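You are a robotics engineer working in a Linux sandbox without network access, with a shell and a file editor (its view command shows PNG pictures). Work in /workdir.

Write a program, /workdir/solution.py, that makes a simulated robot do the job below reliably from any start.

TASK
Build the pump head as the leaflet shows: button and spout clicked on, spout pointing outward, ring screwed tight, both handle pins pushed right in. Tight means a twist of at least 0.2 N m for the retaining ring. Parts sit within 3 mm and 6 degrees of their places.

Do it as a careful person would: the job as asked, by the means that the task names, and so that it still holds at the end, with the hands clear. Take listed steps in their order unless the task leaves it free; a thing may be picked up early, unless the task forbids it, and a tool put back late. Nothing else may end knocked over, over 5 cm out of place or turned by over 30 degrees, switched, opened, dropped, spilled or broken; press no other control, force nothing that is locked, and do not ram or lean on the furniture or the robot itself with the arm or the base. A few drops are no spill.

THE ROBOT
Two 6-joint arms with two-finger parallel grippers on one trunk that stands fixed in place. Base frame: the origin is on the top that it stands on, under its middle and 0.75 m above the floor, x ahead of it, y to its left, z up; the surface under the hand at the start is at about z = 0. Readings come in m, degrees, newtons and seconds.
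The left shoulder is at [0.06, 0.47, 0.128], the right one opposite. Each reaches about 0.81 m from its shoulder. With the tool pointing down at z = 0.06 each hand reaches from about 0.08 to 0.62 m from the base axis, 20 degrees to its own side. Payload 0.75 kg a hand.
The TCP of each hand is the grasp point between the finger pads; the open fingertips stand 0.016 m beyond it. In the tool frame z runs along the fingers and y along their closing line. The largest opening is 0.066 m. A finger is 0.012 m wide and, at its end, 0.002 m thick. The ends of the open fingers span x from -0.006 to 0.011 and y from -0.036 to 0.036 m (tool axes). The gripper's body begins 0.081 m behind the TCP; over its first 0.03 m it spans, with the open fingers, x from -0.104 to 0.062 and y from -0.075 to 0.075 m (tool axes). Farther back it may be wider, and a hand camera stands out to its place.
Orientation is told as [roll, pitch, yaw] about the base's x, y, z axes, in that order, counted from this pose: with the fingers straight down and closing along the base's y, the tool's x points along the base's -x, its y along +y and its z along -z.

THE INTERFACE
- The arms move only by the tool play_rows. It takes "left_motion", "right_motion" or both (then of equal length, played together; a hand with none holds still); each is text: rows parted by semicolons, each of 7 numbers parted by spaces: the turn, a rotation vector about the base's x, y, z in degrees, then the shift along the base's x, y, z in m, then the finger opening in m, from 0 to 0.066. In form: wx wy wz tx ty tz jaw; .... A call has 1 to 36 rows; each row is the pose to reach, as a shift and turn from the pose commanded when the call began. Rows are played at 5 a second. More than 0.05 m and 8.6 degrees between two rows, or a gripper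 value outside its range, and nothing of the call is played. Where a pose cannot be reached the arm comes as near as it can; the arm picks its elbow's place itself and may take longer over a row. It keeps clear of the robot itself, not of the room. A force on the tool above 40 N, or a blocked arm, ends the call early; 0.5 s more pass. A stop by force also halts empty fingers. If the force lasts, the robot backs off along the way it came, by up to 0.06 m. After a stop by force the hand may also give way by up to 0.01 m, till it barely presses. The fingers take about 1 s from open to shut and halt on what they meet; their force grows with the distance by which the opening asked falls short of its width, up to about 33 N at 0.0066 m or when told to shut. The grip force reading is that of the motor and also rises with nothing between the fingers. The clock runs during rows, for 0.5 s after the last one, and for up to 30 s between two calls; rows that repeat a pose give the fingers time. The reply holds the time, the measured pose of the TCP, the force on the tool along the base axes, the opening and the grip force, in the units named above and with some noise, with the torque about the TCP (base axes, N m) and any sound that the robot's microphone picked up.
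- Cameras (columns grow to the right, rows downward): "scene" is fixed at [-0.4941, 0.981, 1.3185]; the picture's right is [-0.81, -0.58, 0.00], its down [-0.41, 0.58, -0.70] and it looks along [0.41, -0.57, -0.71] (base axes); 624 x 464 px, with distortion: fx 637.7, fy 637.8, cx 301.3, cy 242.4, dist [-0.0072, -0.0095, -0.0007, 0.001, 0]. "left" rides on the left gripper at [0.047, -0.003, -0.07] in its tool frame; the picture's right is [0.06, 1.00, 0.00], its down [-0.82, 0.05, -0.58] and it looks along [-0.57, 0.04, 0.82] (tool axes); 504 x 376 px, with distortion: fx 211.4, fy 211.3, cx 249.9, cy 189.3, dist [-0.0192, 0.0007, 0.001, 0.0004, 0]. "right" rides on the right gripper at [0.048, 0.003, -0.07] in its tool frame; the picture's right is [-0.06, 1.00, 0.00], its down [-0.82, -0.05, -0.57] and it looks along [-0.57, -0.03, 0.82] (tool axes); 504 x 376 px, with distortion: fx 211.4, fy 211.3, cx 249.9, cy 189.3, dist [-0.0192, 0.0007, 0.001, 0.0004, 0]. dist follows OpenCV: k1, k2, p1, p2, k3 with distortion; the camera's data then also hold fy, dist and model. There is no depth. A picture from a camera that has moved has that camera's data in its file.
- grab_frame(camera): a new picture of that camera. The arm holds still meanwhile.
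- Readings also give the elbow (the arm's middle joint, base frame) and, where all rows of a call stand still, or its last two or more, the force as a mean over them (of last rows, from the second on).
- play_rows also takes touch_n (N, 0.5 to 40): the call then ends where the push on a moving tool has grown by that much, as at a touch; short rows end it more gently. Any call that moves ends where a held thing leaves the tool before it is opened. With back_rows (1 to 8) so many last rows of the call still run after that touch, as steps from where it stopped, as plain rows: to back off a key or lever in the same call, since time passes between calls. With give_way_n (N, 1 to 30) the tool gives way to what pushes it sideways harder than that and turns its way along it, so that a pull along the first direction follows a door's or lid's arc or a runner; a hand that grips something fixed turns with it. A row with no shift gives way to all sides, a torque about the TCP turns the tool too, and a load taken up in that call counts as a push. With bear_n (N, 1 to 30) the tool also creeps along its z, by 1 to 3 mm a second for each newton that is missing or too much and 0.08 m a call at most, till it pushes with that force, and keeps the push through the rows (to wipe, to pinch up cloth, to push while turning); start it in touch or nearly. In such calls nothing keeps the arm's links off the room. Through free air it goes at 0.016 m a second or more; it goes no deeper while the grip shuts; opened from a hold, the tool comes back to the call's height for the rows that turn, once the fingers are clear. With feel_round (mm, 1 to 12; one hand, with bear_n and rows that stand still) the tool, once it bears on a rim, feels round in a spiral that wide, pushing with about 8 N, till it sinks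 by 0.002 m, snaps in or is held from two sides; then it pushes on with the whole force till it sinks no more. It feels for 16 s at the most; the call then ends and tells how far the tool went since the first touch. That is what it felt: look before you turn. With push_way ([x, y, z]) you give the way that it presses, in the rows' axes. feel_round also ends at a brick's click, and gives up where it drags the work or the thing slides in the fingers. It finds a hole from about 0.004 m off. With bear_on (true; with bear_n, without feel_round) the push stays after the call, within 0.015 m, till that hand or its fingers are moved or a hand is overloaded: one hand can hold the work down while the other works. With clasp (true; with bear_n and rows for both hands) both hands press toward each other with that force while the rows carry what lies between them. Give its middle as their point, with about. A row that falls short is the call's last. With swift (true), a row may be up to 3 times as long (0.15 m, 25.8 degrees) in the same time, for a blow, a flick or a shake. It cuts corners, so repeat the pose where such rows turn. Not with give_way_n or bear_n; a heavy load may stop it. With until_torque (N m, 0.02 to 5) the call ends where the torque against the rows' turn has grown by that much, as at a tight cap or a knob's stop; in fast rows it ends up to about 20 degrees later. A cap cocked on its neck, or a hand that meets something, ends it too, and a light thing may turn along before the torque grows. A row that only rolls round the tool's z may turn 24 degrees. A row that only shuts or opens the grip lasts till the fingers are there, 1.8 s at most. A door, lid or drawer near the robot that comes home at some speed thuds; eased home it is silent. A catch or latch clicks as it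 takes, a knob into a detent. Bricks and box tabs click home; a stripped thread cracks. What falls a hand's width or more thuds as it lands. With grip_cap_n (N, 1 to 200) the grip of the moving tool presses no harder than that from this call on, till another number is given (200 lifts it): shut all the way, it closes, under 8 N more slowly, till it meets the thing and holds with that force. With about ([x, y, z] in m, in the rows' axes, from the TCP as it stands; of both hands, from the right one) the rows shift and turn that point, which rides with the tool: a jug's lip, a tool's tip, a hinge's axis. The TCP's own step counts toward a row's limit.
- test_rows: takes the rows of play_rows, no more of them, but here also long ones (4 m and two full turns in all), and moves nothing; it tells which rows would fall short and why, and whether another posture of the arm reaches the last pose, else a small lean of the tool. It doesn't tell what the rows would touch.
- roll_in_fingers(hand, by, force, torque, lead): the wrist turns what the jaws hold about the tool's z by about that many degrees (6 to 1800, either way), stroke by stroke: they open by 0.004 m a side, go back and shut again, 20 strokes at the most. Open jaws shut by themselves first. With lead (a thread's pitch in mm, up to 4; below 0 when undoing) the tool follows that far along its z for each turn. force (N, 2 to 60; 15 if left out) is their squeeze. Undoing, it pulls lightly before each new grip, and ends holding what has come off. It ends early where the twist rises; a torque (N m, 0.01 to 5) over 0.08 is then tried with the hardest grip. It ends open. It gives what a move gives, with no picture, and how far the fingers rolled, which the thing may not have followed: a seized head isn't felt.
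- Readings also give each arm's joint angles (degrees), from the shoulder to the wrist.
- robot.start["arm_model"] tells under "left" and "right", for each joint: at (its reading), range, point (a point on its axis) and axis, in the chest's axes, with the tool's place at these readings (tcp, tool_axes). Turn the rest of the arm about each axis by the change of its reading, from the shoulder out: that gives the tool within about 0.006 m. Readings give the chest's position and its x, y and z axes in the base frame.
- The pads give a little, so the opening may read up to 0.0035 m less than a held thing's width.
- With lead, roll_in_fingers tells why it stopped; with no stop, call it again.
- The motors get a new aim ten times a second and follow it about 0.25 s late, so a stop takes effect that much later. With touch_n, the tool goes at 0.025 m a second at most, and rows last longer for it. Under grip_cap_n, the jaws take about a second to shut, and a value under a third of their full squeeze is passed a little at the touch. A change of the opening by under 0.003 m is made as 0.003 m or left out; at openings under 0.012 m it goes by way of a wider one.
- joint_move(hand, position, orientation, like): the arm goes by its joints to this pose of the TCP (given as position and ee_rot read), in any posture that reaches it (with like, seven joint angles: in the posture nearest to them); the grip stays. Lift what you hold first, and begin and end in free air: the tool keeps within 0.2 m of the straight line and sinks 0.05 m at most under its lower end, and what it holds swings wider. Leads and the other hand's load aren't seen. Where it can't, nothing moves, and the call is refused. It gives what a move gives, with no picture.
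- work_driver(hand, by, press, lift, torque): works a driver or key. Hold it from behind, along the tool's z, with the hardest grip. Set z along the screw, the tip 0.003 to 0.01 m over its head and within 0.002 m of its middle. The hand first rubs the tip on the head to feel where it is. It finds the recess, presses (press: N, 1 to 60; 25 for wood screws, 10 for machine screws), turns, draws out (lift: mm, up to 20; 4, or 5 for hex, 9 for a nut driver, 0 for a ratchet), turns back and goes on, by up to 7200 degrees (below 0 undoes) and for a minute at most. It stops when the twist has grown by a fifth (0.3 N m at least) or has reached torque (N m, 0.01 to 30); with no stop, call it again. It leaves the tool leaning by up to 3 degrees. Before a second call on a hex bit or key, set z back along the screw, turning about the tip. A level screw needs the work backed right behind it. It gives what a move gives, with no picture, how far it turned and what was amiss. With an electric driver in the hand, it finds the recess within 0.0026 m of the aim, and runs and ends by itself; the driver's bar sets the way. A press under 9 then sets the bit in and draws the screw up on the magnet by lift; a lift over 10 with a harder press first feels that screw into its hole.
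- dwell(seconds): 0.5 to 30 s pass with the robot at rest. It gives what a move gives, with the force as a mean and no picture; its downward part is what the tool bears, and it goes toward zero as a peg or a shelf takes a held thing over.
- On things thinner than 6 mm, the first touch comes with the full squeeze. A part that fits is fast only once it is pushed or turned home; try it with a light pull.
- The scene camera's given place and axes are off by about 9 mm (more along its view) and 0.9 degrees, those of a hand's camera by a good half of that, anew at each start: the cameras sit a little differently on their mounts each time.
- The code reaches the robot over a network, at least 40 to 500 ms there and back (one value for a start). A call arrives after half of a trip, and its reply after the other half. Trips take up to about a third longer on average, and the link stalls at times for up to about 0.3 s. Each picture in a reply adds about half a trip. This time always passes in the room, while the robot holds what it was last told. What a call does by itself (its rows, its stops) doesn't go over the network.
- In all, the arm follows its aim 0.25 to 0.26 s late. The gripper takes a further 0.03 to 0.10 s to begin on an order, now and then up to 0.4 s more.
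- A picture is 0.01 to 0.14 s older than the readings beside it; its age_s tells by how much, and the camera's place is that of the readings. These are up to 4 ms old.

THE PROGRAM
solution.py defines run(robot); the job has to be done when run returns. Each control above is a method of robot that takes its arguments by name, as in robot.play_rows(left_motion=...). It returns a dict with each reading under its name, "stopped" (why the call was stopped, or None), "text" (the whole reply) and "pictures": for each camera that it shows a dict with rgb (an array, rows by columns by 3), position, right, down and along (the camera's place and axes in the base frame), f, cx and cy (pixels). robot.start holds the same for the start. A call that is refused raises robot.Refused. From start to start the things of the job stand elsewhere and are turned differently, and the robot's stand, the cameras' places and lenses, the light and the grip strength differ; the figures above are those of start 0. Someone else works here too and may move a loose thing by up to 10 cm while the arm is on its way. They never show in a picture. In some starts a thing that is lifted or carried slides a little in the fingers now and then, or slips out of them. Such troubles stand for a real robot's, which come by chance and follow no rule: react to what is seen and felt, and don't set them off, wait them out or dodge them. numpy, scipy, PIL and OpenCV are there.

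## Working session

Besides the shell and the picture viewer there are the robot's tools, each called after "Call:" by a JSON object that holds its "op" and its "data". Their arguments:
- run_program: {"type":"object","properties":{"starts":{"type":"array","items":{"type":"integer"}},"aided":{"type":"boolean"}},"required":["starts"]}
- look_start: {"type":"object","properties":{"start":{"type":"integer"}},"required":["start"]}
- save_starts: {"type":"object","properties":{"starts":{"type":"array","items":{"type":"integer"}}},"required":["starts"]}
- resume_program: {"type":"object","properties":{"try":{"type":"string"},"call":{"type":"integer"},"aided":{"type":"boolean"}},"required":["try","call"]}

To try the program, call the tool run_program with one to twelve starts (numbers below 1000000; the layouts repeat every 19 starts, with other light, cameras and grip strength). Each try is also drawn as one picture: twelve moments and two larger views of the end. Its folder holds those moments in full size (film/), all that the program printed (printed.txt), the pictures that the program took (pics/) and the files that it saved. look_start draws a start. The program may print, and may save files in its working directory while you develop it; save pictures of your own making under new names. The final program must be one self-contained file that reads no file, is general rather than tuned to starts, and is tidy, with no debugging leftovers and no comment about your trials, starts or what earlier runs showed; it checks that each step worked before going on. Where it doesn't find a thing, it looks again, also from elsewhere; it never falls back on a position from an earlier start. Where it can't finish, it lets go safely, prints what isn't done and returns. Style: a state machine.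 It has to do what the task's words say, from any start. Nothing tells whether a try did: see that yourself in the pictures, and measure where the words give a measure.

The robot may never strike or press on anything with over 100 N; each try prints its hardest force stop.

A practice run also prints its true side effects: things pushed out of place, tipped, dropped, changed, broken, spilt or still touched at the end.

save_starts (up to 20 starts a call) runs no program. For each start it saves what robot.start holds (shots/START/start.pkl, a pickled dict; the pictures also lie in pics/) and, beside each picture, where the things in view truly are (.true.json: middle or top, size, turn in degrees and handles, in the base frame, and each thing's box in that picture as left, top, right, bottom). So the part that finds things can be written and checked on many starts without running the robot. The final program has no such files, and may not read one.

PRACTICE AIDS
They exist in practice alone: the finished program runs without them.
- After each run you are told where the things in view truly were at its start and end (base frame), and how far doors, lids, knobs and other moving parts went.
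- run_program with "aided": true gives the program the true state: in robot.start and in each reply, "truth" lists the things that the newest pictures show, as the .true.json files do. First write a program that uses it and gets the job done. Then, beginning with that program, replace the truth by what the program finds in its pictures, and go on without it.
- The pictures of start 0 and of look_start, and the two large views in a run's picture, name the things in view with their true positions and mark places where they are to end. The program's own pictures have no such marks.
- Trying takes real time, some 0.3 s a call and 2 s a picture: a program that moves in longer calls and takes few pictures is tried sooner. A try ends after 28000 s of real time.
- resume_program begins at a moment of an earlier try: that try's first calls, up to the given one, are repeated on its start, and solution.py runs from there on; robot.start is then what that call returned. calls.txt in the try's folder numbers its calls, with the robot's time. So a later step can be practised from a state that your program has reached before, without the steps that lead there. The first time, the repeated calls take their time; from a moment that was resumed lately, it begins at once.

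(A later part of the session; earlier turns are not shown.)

```bash
cd /workdir && cat src/40_views.py src/50_fit.py
```

```text
# ------------------------------------------------------------------------------------------- pictures

MAT = 0.65                                                   # the mat is greener than this
CELL = 2 * MM
PLAN = np.stack(np.meshgrid(np.arange(-0.14, 0.72, CELL), np.arange(-0.7, 0.7, CELL), indexing='ij'), -1)


def ramp(x, low, high):
    return np.clip((x - low) / (high - low), 0, 1)


def camera_pose(picture):
    u, _, v = np.linalg.svd(np.array([picture['right'], picture['down'], picture['along']]).T)
    return pose(u @ v, picture['position'])


class View:
    """One picture of a hand camera: its lens, its edges and what covers it."""

    def __init__(self, picture):
        self.rgb = picture['rgb']
        self.size = np.array(self.rgb.shape[1::-1])
        self.focal = np.array([picture['f'], picture.get('fy', picture['f'])])
        self.middle = np.array([picture['cx'], picture['cy']])
        self.dist = np.array(picture.get('dist', np.zeros(5)), float)
        self.covers = np.zeros((0, 3, 3))
        self.cache = {}

    def kept(self, key, make):
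        if key not in self.cache:
            self.cache[key] = make()
        return self.cache[key]

    def project(self, points):
        x = points[..., :2] / np.maximum(points[..., 2:], 1e-4)
        r2 = np.minimum(x[..., :1] ** 2 + x[..., 1:] ** 2, 4)
        k1, k2, p1, p2, k3 = self.dist
        x = x * (1 + r2 * (k1 + r2 * (k2 + r2 * k3)) + 2 * (x[..., :1] * p2 + x[..., 1:] * p1)) + r2 * [p2, p1]
        return x * self.focal + self.middle

    def rays(self, uv):
        x = np.concatenate([(uv - self.middle) / self.focal, np.ones(uv.shape[:-1] + (1,))], -1)
        for _ in range(4):
            x[..., :2] += (uv - self.project(x)) / self.focal
        return x

    def inside(self, uv):
        return ((uv > 3) & (uv < self.size - 4)).all(-1)

    def tones(self):
        """The smoothed picture on a square-root scale, which evens out light and shade."""
        return self.kept('tones', lambda: np.sqrt(cv2.GaussianBlur(self.rgb.astype(np.float32), (0, 0), 0.7) + 4))

    def slopes(self):
        """The colour gradients along the columns and the rows, and their usual size on plain ground."""
        def make():
            gx, gy = (cv2.Sobel(self.tones(), -1, dx, 1 - dx, scale=0.125) for dx in (1, 0))
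            return gx, gy, float(np.median(np.linalg.norm(gx[::4, ::4], axis=2)))
        return self.kept('slopes', make)

    def edge_field(self, blur):
        """Edge direction (as a doubled angle) times edge strength, spread over blur pixels."""
        def make():
            gx, gy, noise = self.slopes()
            xx, yy, xy = (np.einsum('ijk,ijk->ij', a, b) for a, b in ((gx, gx), (gy, gy), (gx, gy)))
            field = np.dstack([xx - yy, 2 * xy]) / (xx + yy + (0.12 + 3 * noise) ** 2)[..., None]
            return cv2.GaussianBlur(field, (0, 0), blur) * (1 + 0.5 * blur) * self.free()[..., None]
        return self.kept(('edges', blur), make)

    def free(self):
        """1 where the hand does not cover the picture, else 0."""
        def make():
            mask = np.ones(self.rgb.shape[:2], np.uint8)
            for corners in self.project(self.covers[self.covers[..., 2].min(1) > 0.004]):
                cv2.fillConvexPoly(mask, np.clip(corners, -4000, 4000).round().astype(np.int32), 0)
            return cv2.erode(mask, np.ones((7, 7), np.uint8), borderValue=0, borderType=cv2.BORDER_CONSTANT)
        return self.kept('free', make)

    def plan(self, image, height):
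        """An image of this view laid on the level plane at a height, and the mask of where it shows that plane."""
        C = inverse(self.camera.value).astype(np.float32)
        points = cv2.transform(PLAN.astype(np.float32), np.c_[C[:3, :2], C[:3, 3] + C[:3, 2] * np.float32(height)])
        uv = self.project(points).astype(np.float32)
        near = np.einsum('ijk,ijk->ij', points, points) < min(0.55, 2.2 * (self.camera.value[2, 3] - height)) ** 2
        return sample(image, uv), sample(self.free(), uv) * (near & (points[..., 2] > 0.02))

    def edge_peaks(self, uv, normal, reach):
        """Offsets and strengths of the edges that cross the normals within reach pixels of uv."""
        gx, gy, noise = self.slopes()
        steps = np.arange(-reach - 1, reach + 1.01, 0.5)
        at = uv[:, None] + steps[:, None] * normal[:, None]
        gx, gy, nx, ny = sample(gx, at), sample(gy, at), normal[:, 0, None, None], normal[:, 1, None, None]
        across = cv2.GaussianBlur(np.linalg.norm(gx * nx + gy * ny, axis=2), (3, 1), 0)
        along = np.linalg.norm(gx * ny - gy * nx, axis=2)
        a, b, c = across[:, :-2], across[:, 1:-1], across[:, 2:]
        offset = steps[1:-1] + 0.25 * (a - c) / np.minimum(a - 2 * b + c, -1e-6)
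        strength = np.maximum(b - 0.7 * along[:, 1:-1] - 1.5 * noise, 0) * ((b >= a) & (b > c))
        return np.where(strength > 0, offset, 0), strength / (strength + 0.15 + 2 * noise)

    def normals(self, points, directions):
        """Where camera-frame edge points lie in the picture, and the edges' normals there."""
        uv = self.project(points)
        d = unit(self.project(points + 1e-4 * directions) - uv)
        return uv, np.stack([d[..., 1], -d[..., 0]], -1)

    def shows(self, points, triangles, slack=1.2 * MM):
        """Which camera-frame points are in the picture and behind neither the hand nor the triangles."""
        a, b, c = np.vstack([self.covers] + triangles).transpose(1, 0, 2)
        normal = np.cross(b - a, c - a)
        depth = np.sum(normal * a, 1)
        a, b, c, normal, depth = (x[depth < 0].astype(np.float32) for x in (a, b, c, normal, depth))
        near = (points - slack * unit(points)).astype(np.float32)
        behind = near @ normal.T < depth
        for p, q in ((a, b), (b, c), (c, a)):
            behind &= near @ np.cross(p, q).T <= 0
        return (points[:, 2] > 0.015) & self.inside(self.project(points)) & ~behind.any(1)

    def outline(self, shape, M, others=(), spacing=2.5):
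        """The visible edge points of a shape at camera-frame pose M: edge, place on it, whether on a contour."""
        corners = apply(M, shape.corners)
        front = np.sum(shape.normals * (inverse(M)[:3, 3] - shape.corners[shape.faces[:, 0]]), 1)[shape.sides] > 0
        contour = front[:, 0] != front[:, 1]
        edge = np.flatnonzero((contour | front[:, 0] & shape.sharp) & (corners[shape.edges, 2].max(1) > 0.02))
        a, b = corners[shape.edges[edge, 0]], corners[shape.edges[edge, 1]]
        length = np.minimum(np.linalg.norm(self.project(a) - self.project(b), axis=1), 500) / spacing
        ends = np.r_[0, np.cumsum(length)]
        at = np.arange(0.5, ends[-1], max(1, ends[-1] / 900))
        k = np.searchsorted(ends, at) - 1
        t = (at - ends[k]) / length[k]
        seen = self.shows(a[k] + t[:, None] * (b - a)[k], [corners[shape.faces], *others])
        return edge[k[seen]], t[seen], contour[edge[k[seen]]]

    def support(self, points, directions, shifts, blur):
        """The mean edge evidence under camera-frame edge points for each camera-frame shift."""
        _, normal = self.normals(points, directions)
        field = sample(self.edge_field(blur), self.project(points + shifts[:, None]))
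        nx, ny = normal.T
        return (field[..., 0] * (nx * nx - ny * ny) + field[..., 1] * 2 * nx * ny).mean(1)


def hues(tones):
    """Lightness, greenness and warmth (red against blue) of square-root tones."""
    return tones @ np.float32([[1 / 3, -0.65, 1], [1 / 3, 1, 0], [1 / 3, -0.35, -1]])


def sample(image, uv):
    return cv2.remap(image, uv.astype(np.float32), None, cv2.INTER_LINEAR)
# ---------------------------------------------------------------------------- fitting models to edges

class Node:
    """A pose that an adjustment may change."""
    size = 6
    step = staticmethod(nudge)

    def __init__(self, value, free=True):
        self.value, self.free, self.spread = value.copy(), free, np.zeros((self.size, self.size))


class Numbers(Node):
    """Plain numbers that an adjustment may change."""
    step = staticmethod(np.add)

    def __init__(self, values):
        self.size = len(values)
        super().__init__(np.array(values, float))


WORLD = Node(np.eye(4), free=False)


class Sight:
    """A shape, placed on a node by an offset, as one view shows it. With no weight it only covers others."""

    def __init__(self, view, shape, node, offset=np.eye(4), weight=1.0, camera=None, choose=None):
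        self.view, self.shape, self.node, self.offset, self.weight = view, shape, node, offset, weight
        self.camera, self.choose = camera or view.camera, choose
        self.count, self.score = 0, 0.0

    def pose(self):
        return inverse(self.camera.value) @ self.node.value @ self.offset

    def trace(self, others, spacing=2.5):
        """Takes the edge points that should be visible now; returns their directions."""
        self.edge, self.t, contour = self.view.outline(self.shape, self.pose(), others, spacing)
        self.points, directions = self.shape.on_edges(self.edge, self.t)
        self.trust = np.where(contour, 1, 0.4)
        if self.choose:
            self.trust = self.trust * self.choose(self.points, contour)
        self.count = self.trust.sum()
        return directions

    def search(self, others, reach):
        M, directions = self.pose(), self.trace(others)
        if self.count:
            self.uv, self.normal = self.view.normals(apply(M, self.points), directions @ M[:3, :3].T)
            self.offsets, self.strengths = self.view.edge_peaks(self.uv, self.normal, reach)

    def equations(self, width):
        """The least-squares term of the edge points, each matched with its likeliest edge."""
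        P = apply(self.pose(), self.points)
        misses = self.offsets - np.sum((self.view.project(P) - self.uv) * self.normal, 1)[:, None]
        liking = self.strengths / (1 + (misses / width) ** 2)
        best = np.arange(len(P)), liking.argmax(1)
        miss = misses[best]
        weight = self.weight * self.trust * liking[best] / (1 + (miss / width) ** 2) / (1 + width ** 2)
        self.score = float(self.trust @ (self.strengths[best] * np.exp(-0.8 * miss ** 2)) / self.count)
        n = self.normal * self.view.focal
        pull = np.c_[n, -np.sum(n * P[:, :2], 1) / P[:, 2]] / P[:, 2:] @ self.camera.value[:3, :3].T
        world = apply(self.camera.value, P)
        nodes = [node for node in (self.node, self.camera) if node.free]
        slopes = [np.c_[pull, np.cross(world - n.value[:3, 3], pull)] * (1 if n is self.node else -1) for n in nodes]
        return nodes, np.hstack(slopes) if nodes else None, miss, weight


class Tie:
    """Something known beforehand: misses(), in standard deviations, should be small."""

    def __init__(self, nodes, misses):
        self.nodes, self.misses = [node for node in nodes if node.free], misses

    def slopes(self):
        now, columns = self.misses(), []
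        for node in self.nodes:
            value = node.value
            for step in np.eye(node.size) * 1e-6:
                node.value = node.step(value, step)
                columns.append((now - self.misses()) / 1e-6)
            node.value = value
        return np.array(columns).reshape(-1, len(now)).T


def tie(node, M, sigma, on=WORLD):
    """The node stands at pose M in the frame of another; sigma is in mm and degrees, in that frame's axes."""
    return Tie([node, on], lambda: gap(inverse(on.value) @ node.value, M) / (UNITS * sigma))


def solve(terms):
    """One least-squares step; each term holds free nodes, slopes, misses and weights."""
    nodes = list(dict.fromkeys(node for term in terms for node in term[0]))
    ends = np.cumsum([0] + [node.size for node in nodes])
    place = {node: np.arange(start, start + node.size) for node, start in zip(nodes, ends)}
    normal, right = np.eye(ends[-1]) * 1e-3, np.zeros(ends[-1])
    for group, slopes, misses, weights in terms:
        if group:
            k = np.concatenate([place[node] for node in group])
            normal[np.ix_(k, k)] += (slopes.T * weights) @ slopes
            right[k] += slopes.T @ (weights * misses)
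    spread = np.linalg.inv(normal)
    step = spread @ right
    for node, k in place.items():
        node.value, node.spread = node.step(node.value, step[k]), spread[np.ix_(k, k)]


def adjust(sights, ties=(), reaches=(5, 3, 2)):
    """Moves all free nodes till the shapes' edges lie on the pictures' edges and the ties are kept."""
    for reach in reaches:
        for sight, others in covering(sights):
            sight.search(others, reach)
        slopes = [t.slopes() for t in ties]
        for width in np.maximum(reach * np.array([0.6, 0.35, 0.2, 0.2]), 0.5):
            solve([s.equations(width) for s in sights if s.weight and s.count]
                  + [(t.nodes, slope, t.misses(), 1) for t, slope in zip(ties, slopes)])


def covering(sights):
    """Each sight that has weight, with the triangles of the other shapes that may cover it in its view."""
    poses = [s.pose() for s in sights]
    centres = np.array([apply(M, s.shape.centre) for s, M in zip(sights, poses)])
    sizes = np.arcsin(np.minimum([s.shape.radius for s in sights] / np.linalg.norm(centres, axis=1), 1))
    near = np.arccos(np.clip(unit(centres) @ unit(centres).T, -1, 1)) < sizes + sizes[:, None]
    for sight, row in zip(sights, near):
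        if sight.weight:
            yield sight, [s.shape.triangles(M) for s, M, close in zip(sights, poses, row)
                          if close and s.view is sight.view and s is not sight]


def mean_score(sights):
    return sum(s.score * s.count for s in sights) / (sum(s.count for s in sights) + 1e-9)
```

```bash
cd /workdir && cat src/60_kinematics.py src/65_eye.py src/70_arm.py
```

```text
# ----------------------------------------------------------------------------------------- kinematics

SIDES = {'left': 1, 'right': -1}
SHOULDER = np.array([0.06, 0.47, 0.128])
UPPER_ARM, UPPER_BEND, FOREARM, HAND = 0.3059, 11.23 * DEG, 0.3, 0.1997
LOWEST = np.array([-60, -60, 20, -100, 12, -168]) * DEG
HIGHEST = np.array([75.3, 66, 160, 100, 122, 168]) * DEG     # the first joint is held up by the robot's body
DOWN = pose(np.diag([-1.0, 1.0, -1.0]))


def about_y(a):
    c, s = np.cos(a), np.sin(a)
    return np.array([[c, 0, s], [0, 1, 0], [-s, 0, c]])


def about_z(a):
    c, s = np.cos(a), np.sin(a)
    return np.array([[c, -s, 0], [s, c, 0], [0, 0, 1]])


def forward(side, q):
    """The tool's pose at the joint angles q."""
    swing = about_z(-side * q[0])
    fore = swing @ about_y(q[1] + q[2])
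    R = fore @ about_z(-side * q[3]) @ about_y(q[4]) @ about_z(-side * q[5])
    elbow = SHOULDER * [1, side, 1] + UPPER_ARM * swing @ about_y(q[1] + UPPER_BEND)[:, 2]
    return pose(R, elbow + FOREARM * fore[:, 2] + HAND * R[:, 2])


def backward(side, M):
    """The joint angles for the tool pose M with the elbow up and the wrist bent down, or None if out of reach."""
    wrist = M[:3, 3] - HAND * M[:3, 2] - SHOULDER * [1, side, 1]
    cos = (wrist @ wrist - UPPER_ARM ** 2 - FOREARM ** 2) / (2 * UPPER_ARM * FOREARM)
    if abs(cos) > 1:
        return None
    swing, bend = np.arctan2(wrist[1], wrist[0]), np.arccos(cos)
    lift = np.arctan2(np.hypot(*wrist[:2]), wrist[2]) - np.arctan2(FOREARM * np.sin(bend), UPPER_ARM + FOREARM * cos)
    W = (about_z(swing) @ about_y(lift + bend)).T @ M[:3, :3]
    return np.array([-side * swing, lift - UPPER_BEND, bend + UPPER_BEND, -side * np.arctan2(W[1, 2], W[0, 2]),
                     np.arccos(np.clip(W[2, 2], -1, 1)), -side * np.arctan2(W[2, 1], -W[2, 0])])


def levers(q):
    """How hard gravity loads the shoulder, the elbow, the forearm's roll and the wrist; 1 is about the most."""
    upper, fore = np.sin(q[1] + UPPER_BEND), q[1] + q[2]
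    hand = np.sin(fore) * np.cos(q[4]) + np.cos(fore) * np.sin(q[4]) * np.cos(q[3])
    elbow = 0.8 * np.sin(fore) + 0.2 * hand
    roll = -np.sin(fore) * np.sin(q[4]) * np.sin(q[3])
    wrist = np.sin(fore) * np.cos(q[4]) * np.cos(q[3]) + np.cos(fore) * np.sin(q[4])
    return np.array([0, 0.6 * upper + 0.45 * elbow, elbow, roll, wrist, 0])


def polar(side, swing, reach, height, twist=0, lean=0):
    """A tool pose told from the shoulder: swung toward the middle, leaning outward, twisted about itself."""
    outward = pose(p=SHOULDER * [1, side, 0]) @ turn(EZ, -side * swing) @ shift(reach, 0, height)
    return outward @ turn(EY, -lean) @ turn(EZ, side * twist) @ DOWN


def jacobian(side, q, point=np.eye(4)):
    """How a pose that rides with the tool moves with each joint."""
    M = forward(side, q) @ point
    return np.array([gap(forward(side, q + step) @ point, M) / 1e-6 for step in np.eye(6) * 1e-6]).T
# ---------------------------------------------------------------------------------------- calibration

def read_pose(reading, name):
    R = Rotation.from_euler('xyz', reading[name + '_ee_rot'], degrees=True).as_matrix()
    return pose(R @ DOWN[:3, :3], reading[name + '_position'])


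class Eye:
    """A hand camera with what is known of its mount and of how far its arm's joints are off their readings."""

    def __init__(self, name, start):
        self.name, self.side = name, SIDES[name]
        self.given_mount = inverse(read_pose(start, name)) @ camera_pose(start['pictures'][name])
        self.mount = Node(self.given_mount)
        self.errors = Numbers(np.zeros(10))

    def true_joints(self, q):
        return q + self.errors.value[:6] + np.r_[0, self.errors.value[6:], 0] * levers(q)

    def tool(self, q):
        """Where the tool truly is at the joint readings q."""
        return forward(self.side, self.true_joints(q))

    def view(self, picture, opening):
        view = View(picture)
        view.eye, view.opening = self, opening
        view.q = backward(self.side, camera_pose(picture) @ inverse(self.given_mount))
        view.camera = Node(self.camera(view.q))
        self.cover(view)
        return view

    def camera(self, q):
        return self.tool(q) @ self.mount.value

    def cover(self, view):
        view.covers = np.vstack([s.shape.triangles(s.pose()) for s in self.finger_sights(view)])
        view.cache = {}

    def finger_sights(self, view):
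        def slim_part(points, contour):
            x, y, z = points.T / MM
            return contour & ((z > -32) | (z > -50) & (x < -10) & (abs(y) < 9))
        return [Sight(view, shape, WORLD, shift(y=side * view.opening / 2), camera=self.mount, choose=slim_part)
                for side, shape in FINGERS.items()]

    def find_mount(self, views):
        """Finds how the camera sits on the hand from the fingers' outlines."""
        sights = [sight for view in views for sight in self.finger_sights(view)]
        for view in views:
            view.covers, view.cache = np.zeros((0, 3, 3)), {}
        shifts, support = grid((13, 1), (13, 1), (13, 1.5)) * MM, 0
        for sight in sights:
            M, directions = sight.pose(), sight.trace([], spacing=6)
            k = sight.trust > 0
            support += sight.view.support(apply(M, sight.points[k]), directions[k] @ M[:3, :3].T, shifts, 2)
        self.mount.value = self.mount.value @ pose(p=-shifts[support.argmax()])
        adjust(sights, [tie(self.mount, self.given_mount, [5, 5, 5, 0.35, 0.35, 0.35])])
        for view in views:
            self.cover(view)
        return mean_score(sights)

    def hold(self, view, sigma):
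        """The tie that keeps a view's camera near where the arm's joints put it."""
        def misses():
            return gap(view.camera.value @ inverse(self.mount.value), self.tool(view.q)) / (UNITS * sigma)
        return Tie([view.camera, self.errors, self.mount], misses)

    def usual_errors(self):
        return Tie([self.errors], lambda: self.errors.value / DEG / [1, 1, 1, 2.5, 1.8, 2.5, 0.4, 0.4, 0.3, 0.3])


def landmarks(views, reach, half=9):
    """Spots that look alike in the plans of two views: the views' numbers, the rays, how alike, whether bare mat."""
    size, found = half + reach, []
    plans, seen = zip(*(view.plan(hues(view.tones()) * np.float32([0.4, 1.5, 1]), 0) for view in views))
    whole = [cv2.erode(mask, np.ones((2 * half - 3,) * 2, np.uint8)) for mask in seen]
    for i, plan in enumerate(plans):
        corner = sum(cv2.cornerMinEigenVal(channel, 11) for channel in cv2.split(plan)) * whole[i]
        peaks = (corner == cv2.dilate(corner, np.ones((13, 13)))) & (corner > 0)
        for r, c in np.argwhere(peaks[size:-size, size:-size]) + size:
            patch = plan[r - half:r + half + 1, c - half:c + half + 1]
            for j in (j for j in range(i + 1, len(views)) if seen[j][r, c]):
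                around = plans[j][r - size:r + size + 1, c - size:c + size + 1]
                _, alike, _, (dc, dr) = cv2.minMaxLoc(cv2.matchTemplate(around, patch, cv2.TM_CCOEFF_NORMED))
                r2, c2 = r + dr - reach, c + dc - reach
                if alike > 0.7 and 0 < min(dr, dc) and max(dr, dc) < 2 * reach and whole[j][r2, c2]:
                    ends = (i, PLAN[r, c]), (j, PLAN[r2, c2])
                    rays = [apply(inverse(views[k].camera.value), [*at, 0]) for k, at in ends]
                    found.append(((i, j), rays, alike, patch[..., 1].min() > 1.5 * MAT))
    return [np.array(column) for column in zip(*found)]


def line_up(views):
    """Finds the joints' errors: they have to bring each landmark to one place in all views."""
    eyes = list(dict.fromkeys(view.eye for view in views))

    def misses():
        cameras = np.array([view.eye.camera(view.q) for view in views])[which] / MM
        slope = np.einsum('nkij,nkj->nki', cameras[..., :3, :3], rays)
        slope = slope[..., :2] / slope[..., 2:]
        places = cameras[..., :2, 3] + slope * (np.where(bare, 0, 11)[:, None, None] - cameras[..., 2, 3:])
        apart, parallax = places[:, 0] - places[:, 1], np.where(bare, 0, 4)[:, None] * (slope[:, 0] - slope[:, 1])
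        rise = -np.sum(apart * parallax, 1) / (np.sum(parallax ** 2, 1) + 1)
        return np.c_[apart + rise[:, None] * parallax, rise]

    for reach, widths in ((28, (50, 35, 25, 18, 12, 9, 6)), (9, (8, 5, 3, 3))):
        which, rays, alike, bare = landmarks(views, reach)
        for width in widths:
            weights = np.sqrt(ramp(alike, 0.6, 0.9)) / (1 + np.sum(misses() ** 2, 1) / width ** 2) / min(width, 6)
            ties = [Tie([eye.errors for eye in eyes], lambda: (misses() * weights[:, None]).ravel())]
            solve([(t.nodes, t.slopes(), t.misses(), 1) for t in ties + [eye.usual_errors() for eye in eyes]])
        for view in views:
            view.camera.value = view.eye.camera(view.q)
    return np.sum(np.linalg.norm(misses(), axis=1) < 3), len(which)
# ------------------------------------------------------------------------------------------- the arms

OPEN = 66
STIFFNESS = np.array([43, 130, 130, 10, 37, 10])              # N m for each radian that a joint is held back
JOINT_SETS = [3, 4, 5], [0, 3, 4, 5], [0, 2, 3, 4, 5], [0, 1, 3, 4, 5], [0, 1, 2, 3, 4, 5]   # the finest first


class Trouble(Exception):
    """A step did not go as it should."""


class Arm(Eye):
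    """A soft arm. Its joints rest below their aim and stick, so each aim leads its joint by a learnt slack."""

    def __init__(self, robot, name):
        super().__init__(name, robot.start)
        self.robot, self.other, self.load = robot, None, None
        self.read(robot.start)
        self.asked, self.learnt = OPEN, np.zeros((2, 6))
        self.aim = self.q + self.lead(self.q, 0)

    def read(self, reply):
        self.q = backward(self.side, read_pose(reply, self.name))
        self.opening = reply[self.name + '_gripper_width'] / MM
        self.force = np.array(reply.get(self.name + '_mean force') or reply[self.name + '_contact_force'])
        self.torque = np.array(reply[self.name + '_torque'])

    def pose(self):
        return self.tool(self.q)

    def joints(self, M):
        """The joint readings at which the tool truly stands at M, or None if it cannot."""
        q = backward(self.side, M)
        if q is not None:
            q = 2 * q - self.true_joints(q)
            if (q > LOWEST).all() and (q < HIGHEST).all():
                return q

    def lead(self, q, way):
        """How far the aim has to lie from q to move each joint one way (-1 or 1), or to leave it at rest (0)."""
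        load = levers(q)
        sag = np.array([0, 0.22, 0, 0, 0, 0]) + load * [0, 1.72, 0.45, 0, 0, 0]
        stick = np.array([0.17, 0.48, 0.5, 0.12, 0.25, 0.2]) + abs(load) * [0, 1.17, 0, 0, 0, 0]
        return (way * stick - sag) * DEG + (1 - way) / 2 * self.learnt[0] + (1 + way) / 2 * self.learnt[1]

    def rows(self, aims, openings):
        start = forward(self.side, self.aim)
        steps = [gap(forward(self.side, q), start) for q in aims]
        return ';'.join('%.4f %.4f %.4f %.6f %.6f %.6f %.4f' % (*d[3:] / DEG, *d[:3], np.clip(w, 0, OPEN) * MM)
                        for d, w in zip(steps, np.broadcast_to(openings, len(aims))))

    def play(self, aims, opening=None, **options):
        """Sends the aims as rows of one call; returns the reply."""
        self.asked = self.asked if opening is None else opening
        reply = self.robot.play_rows(**{self.name + '_motion': self.rows(aims, self.asked)}, **options)
        self.note(reply, aims[-1])
        self.other.read(reply)
        return reply

    def note(self, reply, aim):
        self.read(reply)
        if reply['stopped']:
            self.aim = self.q.copy()
        elif 'out of reach' in reply['text']:
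            self.aim = self.q + self.lead(self.q, 0)
        else:
            self.aim = np.array(aim)

    def ways(self, change):
        return np.clip(change / (0.02 * DEG), -1, 1)

    def step(self, change, rows=1):
        """Moves the joints by a small change and leaves them at rest; learns their slack from the outcome."""
        q, way = self.q, self.ways(change)
        aims = [q + change * k / rows + self.lead(q, way) for k in [*range(rows + 1), rows, rows]]
        reply = self.play(aims + [q + change + self.lead(q, 0)])
        short = np.clip(q + change - self.q, -0.4 * DEG, 0.4 * DEG)
        self.learnt += 0.6 * short * [way == -1, way == 1]
        self.learnt = np.clip(self.learnt, -1 * DEG, 1 * DEG)
        return reply

    def settle(self, goal, tolerance, point=np.eye(4), tries=8):
        """Steps till a pose that rides with the tool is at the goal, within a tolerance along the goal's axes."""
        scale = np.kron(np.eye(2), goal[:3, :3].T) / (UNITS * tolerance)[:, None]
        for k in range(tries + 1):
            miss = scale @ gap(goal, self.pose() @ point)
            if abs(miss).max() < 1 or k == tries:
                return abs(miss).max()
            slopes = scale @ jacobian(self.side, self.true_joints(self.q), point)
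            for joints in JOINT_SETS:
                change = np.zeros(6)
                change[joints] = np.linalg.lstsq(slopes[:, joints], miss, rcond=None)[0]
                if abs(miss - slopes @ change).max() < 0.75:
                    break
            self.step(change, 1 + int(abs(change).max() / (2 * DEG)))

    def follow(self, path, opening=None, **options):
        """Plays a path of joint readings and leaves the joints at rest."""
        path = np.array([self.q, *path])
        ways = self.ways(np.diff(path, axis=0))
        aims = [q + self.lead(q, way) for q, way in zip([*path, path[-1], path[-1]], [ways[0], *ways, ways[-1], 0])]
        for k in range(0, len(aims), 12):
            reply = self.play(aims[k:k + 12], opening, **options)
            if reply['stopped']:
                raise Trouble(f"the {self.name} arm was stopped: {reply['stopped']}")

    def swing(self, q, opening=None):
        """Goes to the joint readings q on the shortest way of the joints."""
        turned = np.abs(q - self.q) / DEG
        rows = int(max(turned @ [0.25, 0.25, 0.2, 0.1, 0.1, 0] / 1.2, turned.sum() / 11)) + 2
        self.follow([self.q + (q - self.q) * f for f in eased(rows)], opening, swift=True)

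    def line(self, M, opening=None, speed=15):
        """Goes to the pose M on a straight line, by up to speed mm a row."""
        start = self.pose()
        d = gap(M, start)
        rows = int(1.3 * max(np.linalg.norm(d[:3]) / MM / speed, np.linalg.norm(d[3:]) / DEG / 5)) + 1
        path = [self.joints(nudge(start, d * f)) for f in eased(rows)]
        if any(q is None for q in path):
            raise Trouble(f'the {self.name} arm cannot reach there')
        self.follow(path, opening)

    def look(self):
        return self.view(self.robot.grab_frame(camera=self.name)['pictures'][self.name], self.opening)


def eased(n):
    """n fractions of a way, with a soft start and a soft end."""
    t = np.arange(1, n + 1) / n
    return t - 0.6 * np.sin(2 * np.pi * t) / (2 * np.pi)
```

```bash
cd /workdir && cat dev/spy.py dev/lay.py dev/dims.py dev/data.py dev/t1.py dev/t3.py dev/mont.py; cat solution.py; cat show_all.py
```

```text
"Dev only: wraps the robot, logging all calls."
import pickle,time,numpy as np
np.set_printoptions(precision=2,suppress=True,linewidth=200)
class Spy:
    def __init__(s,robot,n=0): s.robot=robot; s.start=robot.start; s.Refused=robot.Refused; s.n=n; s.log=open('calls.pkl','wb'); s.truth=robot.start.get('truth'); s.last=robot.start
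    def __getattr__(s,name):
        def call(**k):
            s.n+=1; r=getattr(s.robot,name)(**k)
            if r.get('truth'): s.truth=r['truth']
            s.last=r; pickle.dump((s.n,name,k,r),s.log); s.log.flush(); return r
        return call
def calls(run):
    f=open(f'/workdir/runs/{run}/calls.pkl','rb')
    while True:
        try: yield pickle.load(f)
        except EOFError: return
"Loads a layout's recorded pictures as views, with the true poses of the parts."
from core import *; from data import load; from mont import *
import pickle
np.set_printoptions(precision=2,suppress=True,linewidth=200)
def start(s): return pickle.load(open(f'/workdir/shots/{s}/start.pkl','rb'))
def views_of(s,close=True):
    st=start(s); eyes={h:Eye(h,st) for h in SIDES}; V=[]
    for e in load(s):
        if e['kind']!='pic' or not close and not (e['name']=='start' or e['name'].startswith('survey')): continue
        v=eyes[e['hand']].view(e['pic'],e['read'][e['hand']+'_gripper_width']/MM); v.name=e['hand'][0]+' '+e['name']; v.truth=e['truth'] or []; V.append(v)
    for h,eye in eyes.items(): eye.sc=eye.find_mount([v for v in V if v.eye is eye][:4])
    return eyes,V
def truth_of(s):
    import json
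    out={}
    for t in json.load(open(f'/workdir/shots/{s}/pics/000_scene.true.json'))['things']: out.setdefault(t['name'],[]).append(t)
    return out
def draw(view,items,z=2,g=0.6,crop=None):
    im=cv2.resize((255*(view.rgb[:,:,::-1]/255.)**g).astype(np.uint8),None,fx=z,fy=z,interpolation=cv2.INTER_CUBIC)
    C=inverse(view.camera.value); items=[(s,C@M) for s,M in items]; tr=[s.triangles(M) for s,M in items]
    for i,(s,M) in enumerate(items):
        e,t,c=view.outline(s,M,tr[:i]+tr[i+1:],max(1.2,5/z))
        if not len(e): continue
        uv=(view.project(apply(M,s.on_edges(e,t)[0]))+0.5)*z-0.5
        for p,cc in zip(uv,c): cv2.circle(im,(int(round(p[0]*8)),int(round(p[1]*8))),6,(0,0,255) if cc else (0,255,255),-1,cv2.LINE_AA,3)
    if crop is not None:
        P,n=crop; c=(view.project(apply(C,P))+0.5)*z-0.5; im=cv2.getRectSubPix(im,(n,n),(float(round(c[0])),float(round(c[1]))))
    return im
import models
ROUND={'air valve':'valve','pump spring':'spring','pump bellows':'bellows','pump button':'button','retaining ring':'ring'}
def true_parts(s,truth=None):
    "name -> pose, as far as the truth tells"
    T={}
    if truth is None:
        for c in ('scene','left','right'):
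            import json
            for t in json.load(open(f'/workdir/shots/{s}/pics/000_{c}.true.json'))['things']:
                if not any(np.allclose(t['centre'],u['centre'],atol=0.003) for u in T.get(t['name'],[])): T.setdefault(t['name'],[]).append(t)
    else:
        for t in truth: T.setdefault(t['name'],[]).append(t)
    P={}
    for n,k in ROUND.items():
        for t in T.get(n,[]):
            if t['tilt']<3: P[k]=pose(p=t['centre'][:2]+[max(t['foot_top_z'][0],0)])
    for t in T.get('pump housing',[]): P['housing']=pose(p=t['centre'][:2]+[0])@turn(EZ,t['yaw']-90)@shift(-0.4)
    for t in T.get('carrying handle',[]): P['handle']=pose(p=t['centre'][:2]+[0])@turn(EZ,t['yaw']-90)@shift(33)
    pins=sorted(T.get('handle pin',[]),key=lambda t:t['centre'][1])
    for i,t in enumerate(pins): P[f'pin{i}']=pose(p=t['centre'])@turn(EX,90)@shift(z=-17.5)
    if len(pins)==2 and s!=9: P['tray']=pose(p=[pins[0]['centre'][0]-0.035,pins[0]['centre'][1]+0.064,0])
    return P,T
"Bundle adjustment of the recorded layouts against the truth; fits the dimensions of the parts."
from t2 import *; import os,copy
def kind(k): return k.rstrip('01')
def params():
    P={k:dict(p) for k,(b,p) in models.DIMS.items()}
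    if os.path.exists('dims.pkl'):
        for k,p in pickle.load(open('dims.pkl','rb')).items(): P[k].update({a:b for a,b in p.items() if a in P[k]})
    return P
def shapes(P): return {k:models.DIMS[k][0](P[k]) for k in P}
def setup(s):
    eyes,V=views_of(s); P,T=true_parts(s); f=f'ba/{s}.pkl'
    if os.path.exists(f):
        st=pickle.load(open(f,'rb'))
        for h,e in eyes.items(): e.errors.value,e.mount.value=st[h]
        for v,C in zip(V,st['cams']): v.camera.value=C; v.eye.cover(v)
        nodes={k:Node(M) for k,M in {**P,**st['parts']}.items()}
    else: truth_line_up(V,P); nodes={k:Node(M) for k,M in P.items()}
    return eyes,V,P,T,nodes
def save(s,eyes,V,nodes):
    os.makedirs('ba',exist_ok=True)
    pickle.dump({**{h:(e.errors.value,e.mount.value) for h,e in eyes.items()},'cams':[v.camera.value for v in V],'parts':{k:n.value for k,n in nodes.items()}},open(f'ba/{s}.pkl','wb'))
def problem(s,eyes,V,P,nodes,SH,sigma=(1,1,1,0.2,0.2,0.2)):
    sights=[]
    for v in V:
        for k,n in nodes.items():
            if s==0 and k=='spout' and V.index(v)>=16: continue
            c=apply(inverse(v.camera.value)@n.value,SH[kind(k)].centre); uv=v.project(c); m=SH[kind(k)].radius/max(c[2],0.02)*211
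            if c[2]>0.02 and np.linalg.norm(c)<0.45 and (uv>-m).all() and (uv<v.size+m).all():
                sights.append(Sight(v,SH[kind(k)],n)); sights[-1].kind=kind(k)
    ties=[v.eye.hold(v,sigma) for v in V]+[e.usual_errors() for e in eyes.values()]
    for e in eyes.values(): ties.append(tie(e.mount,e.mount.value.copy(),[0.3,0.3,0.5,0.25,0.25,0.25]))
    for k,n in nodes.items():
        if k=='spout': ties.append(tie(n,n.value.copy(),[3,3,3,10,10,10]))
        else: ties.append(tie(n,P[k],[0.5,0.5,0.5,2,2,2] if 'pin' in k else [2,2,0.1,0.1,0.1,1] if k=='tray' else [0.4,0.4,0.1 if k!='spring' else 0.3,0.1,0.1,0.5]))
    return sights,ties
def work(a):
    s,PR,free,reaches=a; SH=shapes(PR); eyes,V,P,T,nodes=setup(s)
    sights,ties=problem(s,eyes,V,P,nodes,SH); adjust(sights,ties,reaches); save(s,eyes,V,nodes)
    dV={}
    for i,(k,p) in enumerate(free): dV.setdefault(k,[]).append((i,(models.DIMS[k][0]({**PR[k],p:PR[k][p]+0.01}).corners-SH[k].corners)/0.01))
    terms=[]; D=Numbers(np.zeros(len(free)))
    for o in sights:
        if not o.count: continue
        ns,J,r,w=o.equations(0.8); X=np.zeros((len(r),len(free))); G=J[:,:3]@o.node.value[:3,:3]; E=o.shape.edges[o.edge]
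        for i,d in dV.get(o.kind,[]): X[:,i]=np.sum(G*(d[E[:,0]]*(1-o.t[:,None])+d[E[:,1]]*o.t[:,None]),1)
        terms.append((ns+[D],np.hstack([J,X]),r,w))
    terms+=[(t.nodes,t.slopes(),t.misses(),1) for t in ties]
    solve(terms+[([D],np.eye(len(free)),np.zeros(len(free)),0.01)])
    H=np.linalg.inv(D.spread)
    res=np.array([gap(v.camera.value@inverse(v.eye.mount.value),v.eye.tool(v.q))/UNITS for v in V])
    sc={k:round(mean_score([o for o in sights if o.kind==k]),2) for k in SH}
    return H,H@D.value,res,sc,[e.errors.value/DEG for e in eyes.values()]
if __name__=='__main__':
    from multiprocessing import Pool
    fixed={'housing':'R0 H2 Zf','valve':'H','spring':'H t','bellows':'Hs','button':'H Zf','ring':'H','handle':'','pin':'H Rt Zt','spout':'H' if 'spout' in sys.argv else '*','tray':'H'}
    for it,reaches in enumerate(eval(sys.argv[1])):
        PR=params(); free=[(k,p) for k in PR for p in PR[k] if p not in fixed[k].split() and fixed[k]!='*']
        t=time.time()
        with Pool(2) as pool: R=pool.map(work,[(s,PR,free,reaches) for s in range(1,19)],1)
        H=sum(r[0] for r in R)+np.eye(len(free))*0.3; d=np.linalg.solve(H,sum(r[1] for r in R)); sd=np.sqrt(np.diag(np.linalg.inv(H)))
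        for (k,p),x in zip(free,d): PR[k][p]+=np.clip(1.3*x,-2,2)
        pickle.dump(PR,open('dims.pkl','wb')); res=np.vstack([r[2] for r in R])
        print(it,round(time.time()-t),'res',res.std(0),{k:round(float(np.mean([r[3][k] for r in R if r[3][k]] or [0])),2) for k in PR},flush=True)
    for k in PR: print(k,', '.join(f'{p}={PR[k][p]:.2f}({x:+.2f})' for (kk,p),x in zip(free,d) if kk==k))
    E=np.vstack([r[4] for r in R]); print('errors',E.mean(0),E.std(0))
import glob,pickle
def load(s):
    return pickle.load(open(glob.glob(f'/workdir/runs/0{"09" if s<12 else "10"}_start{s}/log.pkl')[0],'rb'))
from lay import *; import time,sys
from multiprocessing import Pool
def one(s):
    t=time.time(); eyes,V=views_of(s,False); t1=time.time(); n=line_up(V); t2=time.time()
    cams=pickle.load(open(f'ba/{s}.pkl','rb'))['cams']; err=[]
    for v,C in zip(V,cams):
        r=v.rays(np.array([[250,100],[250,250],[80,60],[420,60.]])); hit=lambda C:C[:3,3]-(r@C[:3,:3].T)*(C[2,3]/(r@C[2,:3]))[:,None]
        err.append((hit(v.camera.value)-hit(C))[:,:2]/MM)
    err=np.array(err); m=err.mean((0,1)); e=np.linalg.norm(err-m,axis=2)
    print(s,*n,'mean',m,'rest %.1f max %.1f'%(e.mean(),e.max()),*[e.errors.value[:6]/DEG for e in eyes.values()],round(t2-t1,1),flush=True)
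with Pool(2) as p: p.map(one,range(19),1)
from dims import *
for r in (200,300,400,500,550):
    q=backward(1,polar(1,60,r,140)); print(r,q/DEG,levers(q))
PR=params(); SH=shapes(PR); sh=SH['spout']; ims=[];lab=[]
for s in range(19):
    eyes,V,P,T,nodes=setup(s); t=T['pouring spout'][0]; c=np.array(t['centre'])
    VV=[v for v in (V[:16] if s==0 else V) if v.shows(apply(inverse(v.camera.value),c[None]),[])[0]]
    VV=sorted(VV,key=lambda v:np.linalg.norm(v.camera.value[:3,3]-c))[:6]
    nodes.pop('spout',None); res=[]
    cands=[turn(EZ,a)@turn(EX,b)@turn(EY,p) for a in range(0,360,12) for b in ((0,) if t['tilt']<20 else (-105,-90,-75,75,90,105)) for p in (0,)]
    for R in cands:
        M=pose(p=c)@R@pose(p=-sh.centre); sc=0; shf=grid((4,2),(4,2),(4,2))*MM
        for v in VV[:4]:
            C=inverse(v.camera.value); e,tt,ct=v.outline(sh,C@M,spacing=3); Pp,D=sh.on_edges(e,tt)
            if len(e): sc=sc+v.support(apply(C@M,Pp),D@(C@M)[:3,:3].T,shf@C[:3,:3].T,1.5)
        res.append((np.max(sc),pose(p=shf[np.argmax(sc)])@M))
    out=[]
    for sc,M in sorted(res,key=lambda x:-x[0])[:8]:
        n=Node(M); 
        for v in VV: v.camera.free=False
        ss=[Sight(v,sh,n) for v in VV]; adjust(ss,[tie(n,M,[5,5,5,15,15,15])],(5,3,2)); out.append((mean_score(ss),n.value))
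    sc,M=max(out,key=lambda x:x[0]); print(s,round(sc,2),(apply(M,sh.centre)-c)/MM,t['yaw'],t['tilt'],'x',M[:3,0],'z',M[:3,2])
    for v in VV: v.camera.free=True
    nodes['spout']=Node(M); save(s,eyes,V,nodes)
    v=VV[0]; z=120/(sh.radius/apply(inverse(v.camera.value),c)[2]*211); ims.append(draw(v,[(sh,M)],z,crop=(c,300))); lab.append(str(s))
cv2.imwrite('/workdir/v/a.png',montage(ims,5,lab))
import sys,cv2,numpy as np,glob
def montage(ims,cols,labels=None):
    h=max(i.shape[0] for i in ims); w=max(i.shape[1] for i in ims)
    rows=(len(ims)+cols-1)//cols; out=np.zeros((rows*h,cols*w,3),np.uint8)
    for k,i in enumerate(ims):
        y,x=k//cols*h,k%cols*w; out[y:y+i.shape[0],x:x+i.shape[1]]=i
        if labels: cv2.putText(out,labels[k],(x+4,y+14),0,0.45,(0,255,255),1)
    return out
def gamma(im,g): return (255*(im/255.)**g).astype(np.uint8)
import sys,time; sys.path.insert(0,'/workdir/dev')
from core import *
from spy import *
def run(robot):
    robot=Spy(robot); L,R=Arm(robot,'left'),Arm(robot,'right'); L.other,R.other=R,L
    for a in (L,R): a.swing(a.joints(polar(a.side,5,240,240)))
    rng=np.random.default_rng(1); out={}
    a=R; M=polar(a.side,60,490,130,20,5); q0=a.joints(M); a.swing(q0)
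    e=np.eye(6)*DEG
    def jm(q):
        T=forward(a.side,q); r=robot.joint_move(hand=a.name,position=T[:3,3].tolist(),orientation=Rotation.from_matrix(T[:3,:3]@DOWN[:3,:3]).as_euler('xyz',degrees=True).tolist(),like=np.insert(q/DEG,2,0).tolist()); a.note(r,q)
    jm(q0+a.lead(q0,0)); c0=a.aim.copy()
    for name in ('null','direct','long','dither2','dither6','jm','same'):
        out[name]=[]
        for i in range(16):
            # absolute aims that reverse j1, j4, j5, j6 each time, by more than their slack
            s=(-1)**i; d=s*(e[0]*(0.3+0.3*rng.random())+e[3]*(0.3+0.4*rng.random())+e[4]*(0.5+0.4*rng.random())+e[5]*(0.4+0.4*rng.random()))
            if name=='same': d=s*(e[0]*0.45+e[3]*0.5+e[4]*0.7+e[5]*0.6)
            c=c0+d
            if name=='null': c=a.aim; a.play([c]*3)
            if name in('direct','same'): a.play([c]*2)
            if name=='long': a.play([c]*8)
            if name=='dither2': a.play([c+0.4*e[1],c-0.4*e[1],c+0.4*e[1],c])
            if name=='dither6': a.play([c-s*6*e[5],c-s*3*e[5],c,c])
            if name=='jm': jm(c)
            out[name].append((s,(c-c0)/DEG,(a.q-c)/DEG))
        jm(c0)
    pickle.dump(out,open('out.pkl','wb'))
import pickle, json, numpy as np, cv2
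ims=[]
for s in range(19):
    d=pickle.load(open(f'shots/{s}/start.pkl','rb'))
    p=d['pictures']['scene']
    print(s,'cam',p['position'],p['along'],p['f'],p['rgb'].shape, 'hand',d['pictures']['left']['f'],d['pictures']['left']['rgb'].shape, d['left_position'],d['right_position'], d['chest position'])
    t=json.load(open(f'shots/{s}/pics/000_scene.true.json'))
    for th in t['things']:
        print('    %-16s'%th['name'],th['centre'],th['size'],th['yaw'],th['tilt'],th['foot_top_z'],'box' in th)
    im=cv2.resize(p['rgb'][:,:,::-1],(624,464)).copy()
    cv2.putText(im,str(s),(10,30),0,1,(0,255,255),2)
    ims.append(im)
ims.append(ims[0]*0)
for k in range(0,20,4):
    cv2.imwrite(f'v/scenes{k//4}.png',np.vstack([np.hstack(ims[k:k+2]),np.hstack(ims[k+2:k+4])]))
```

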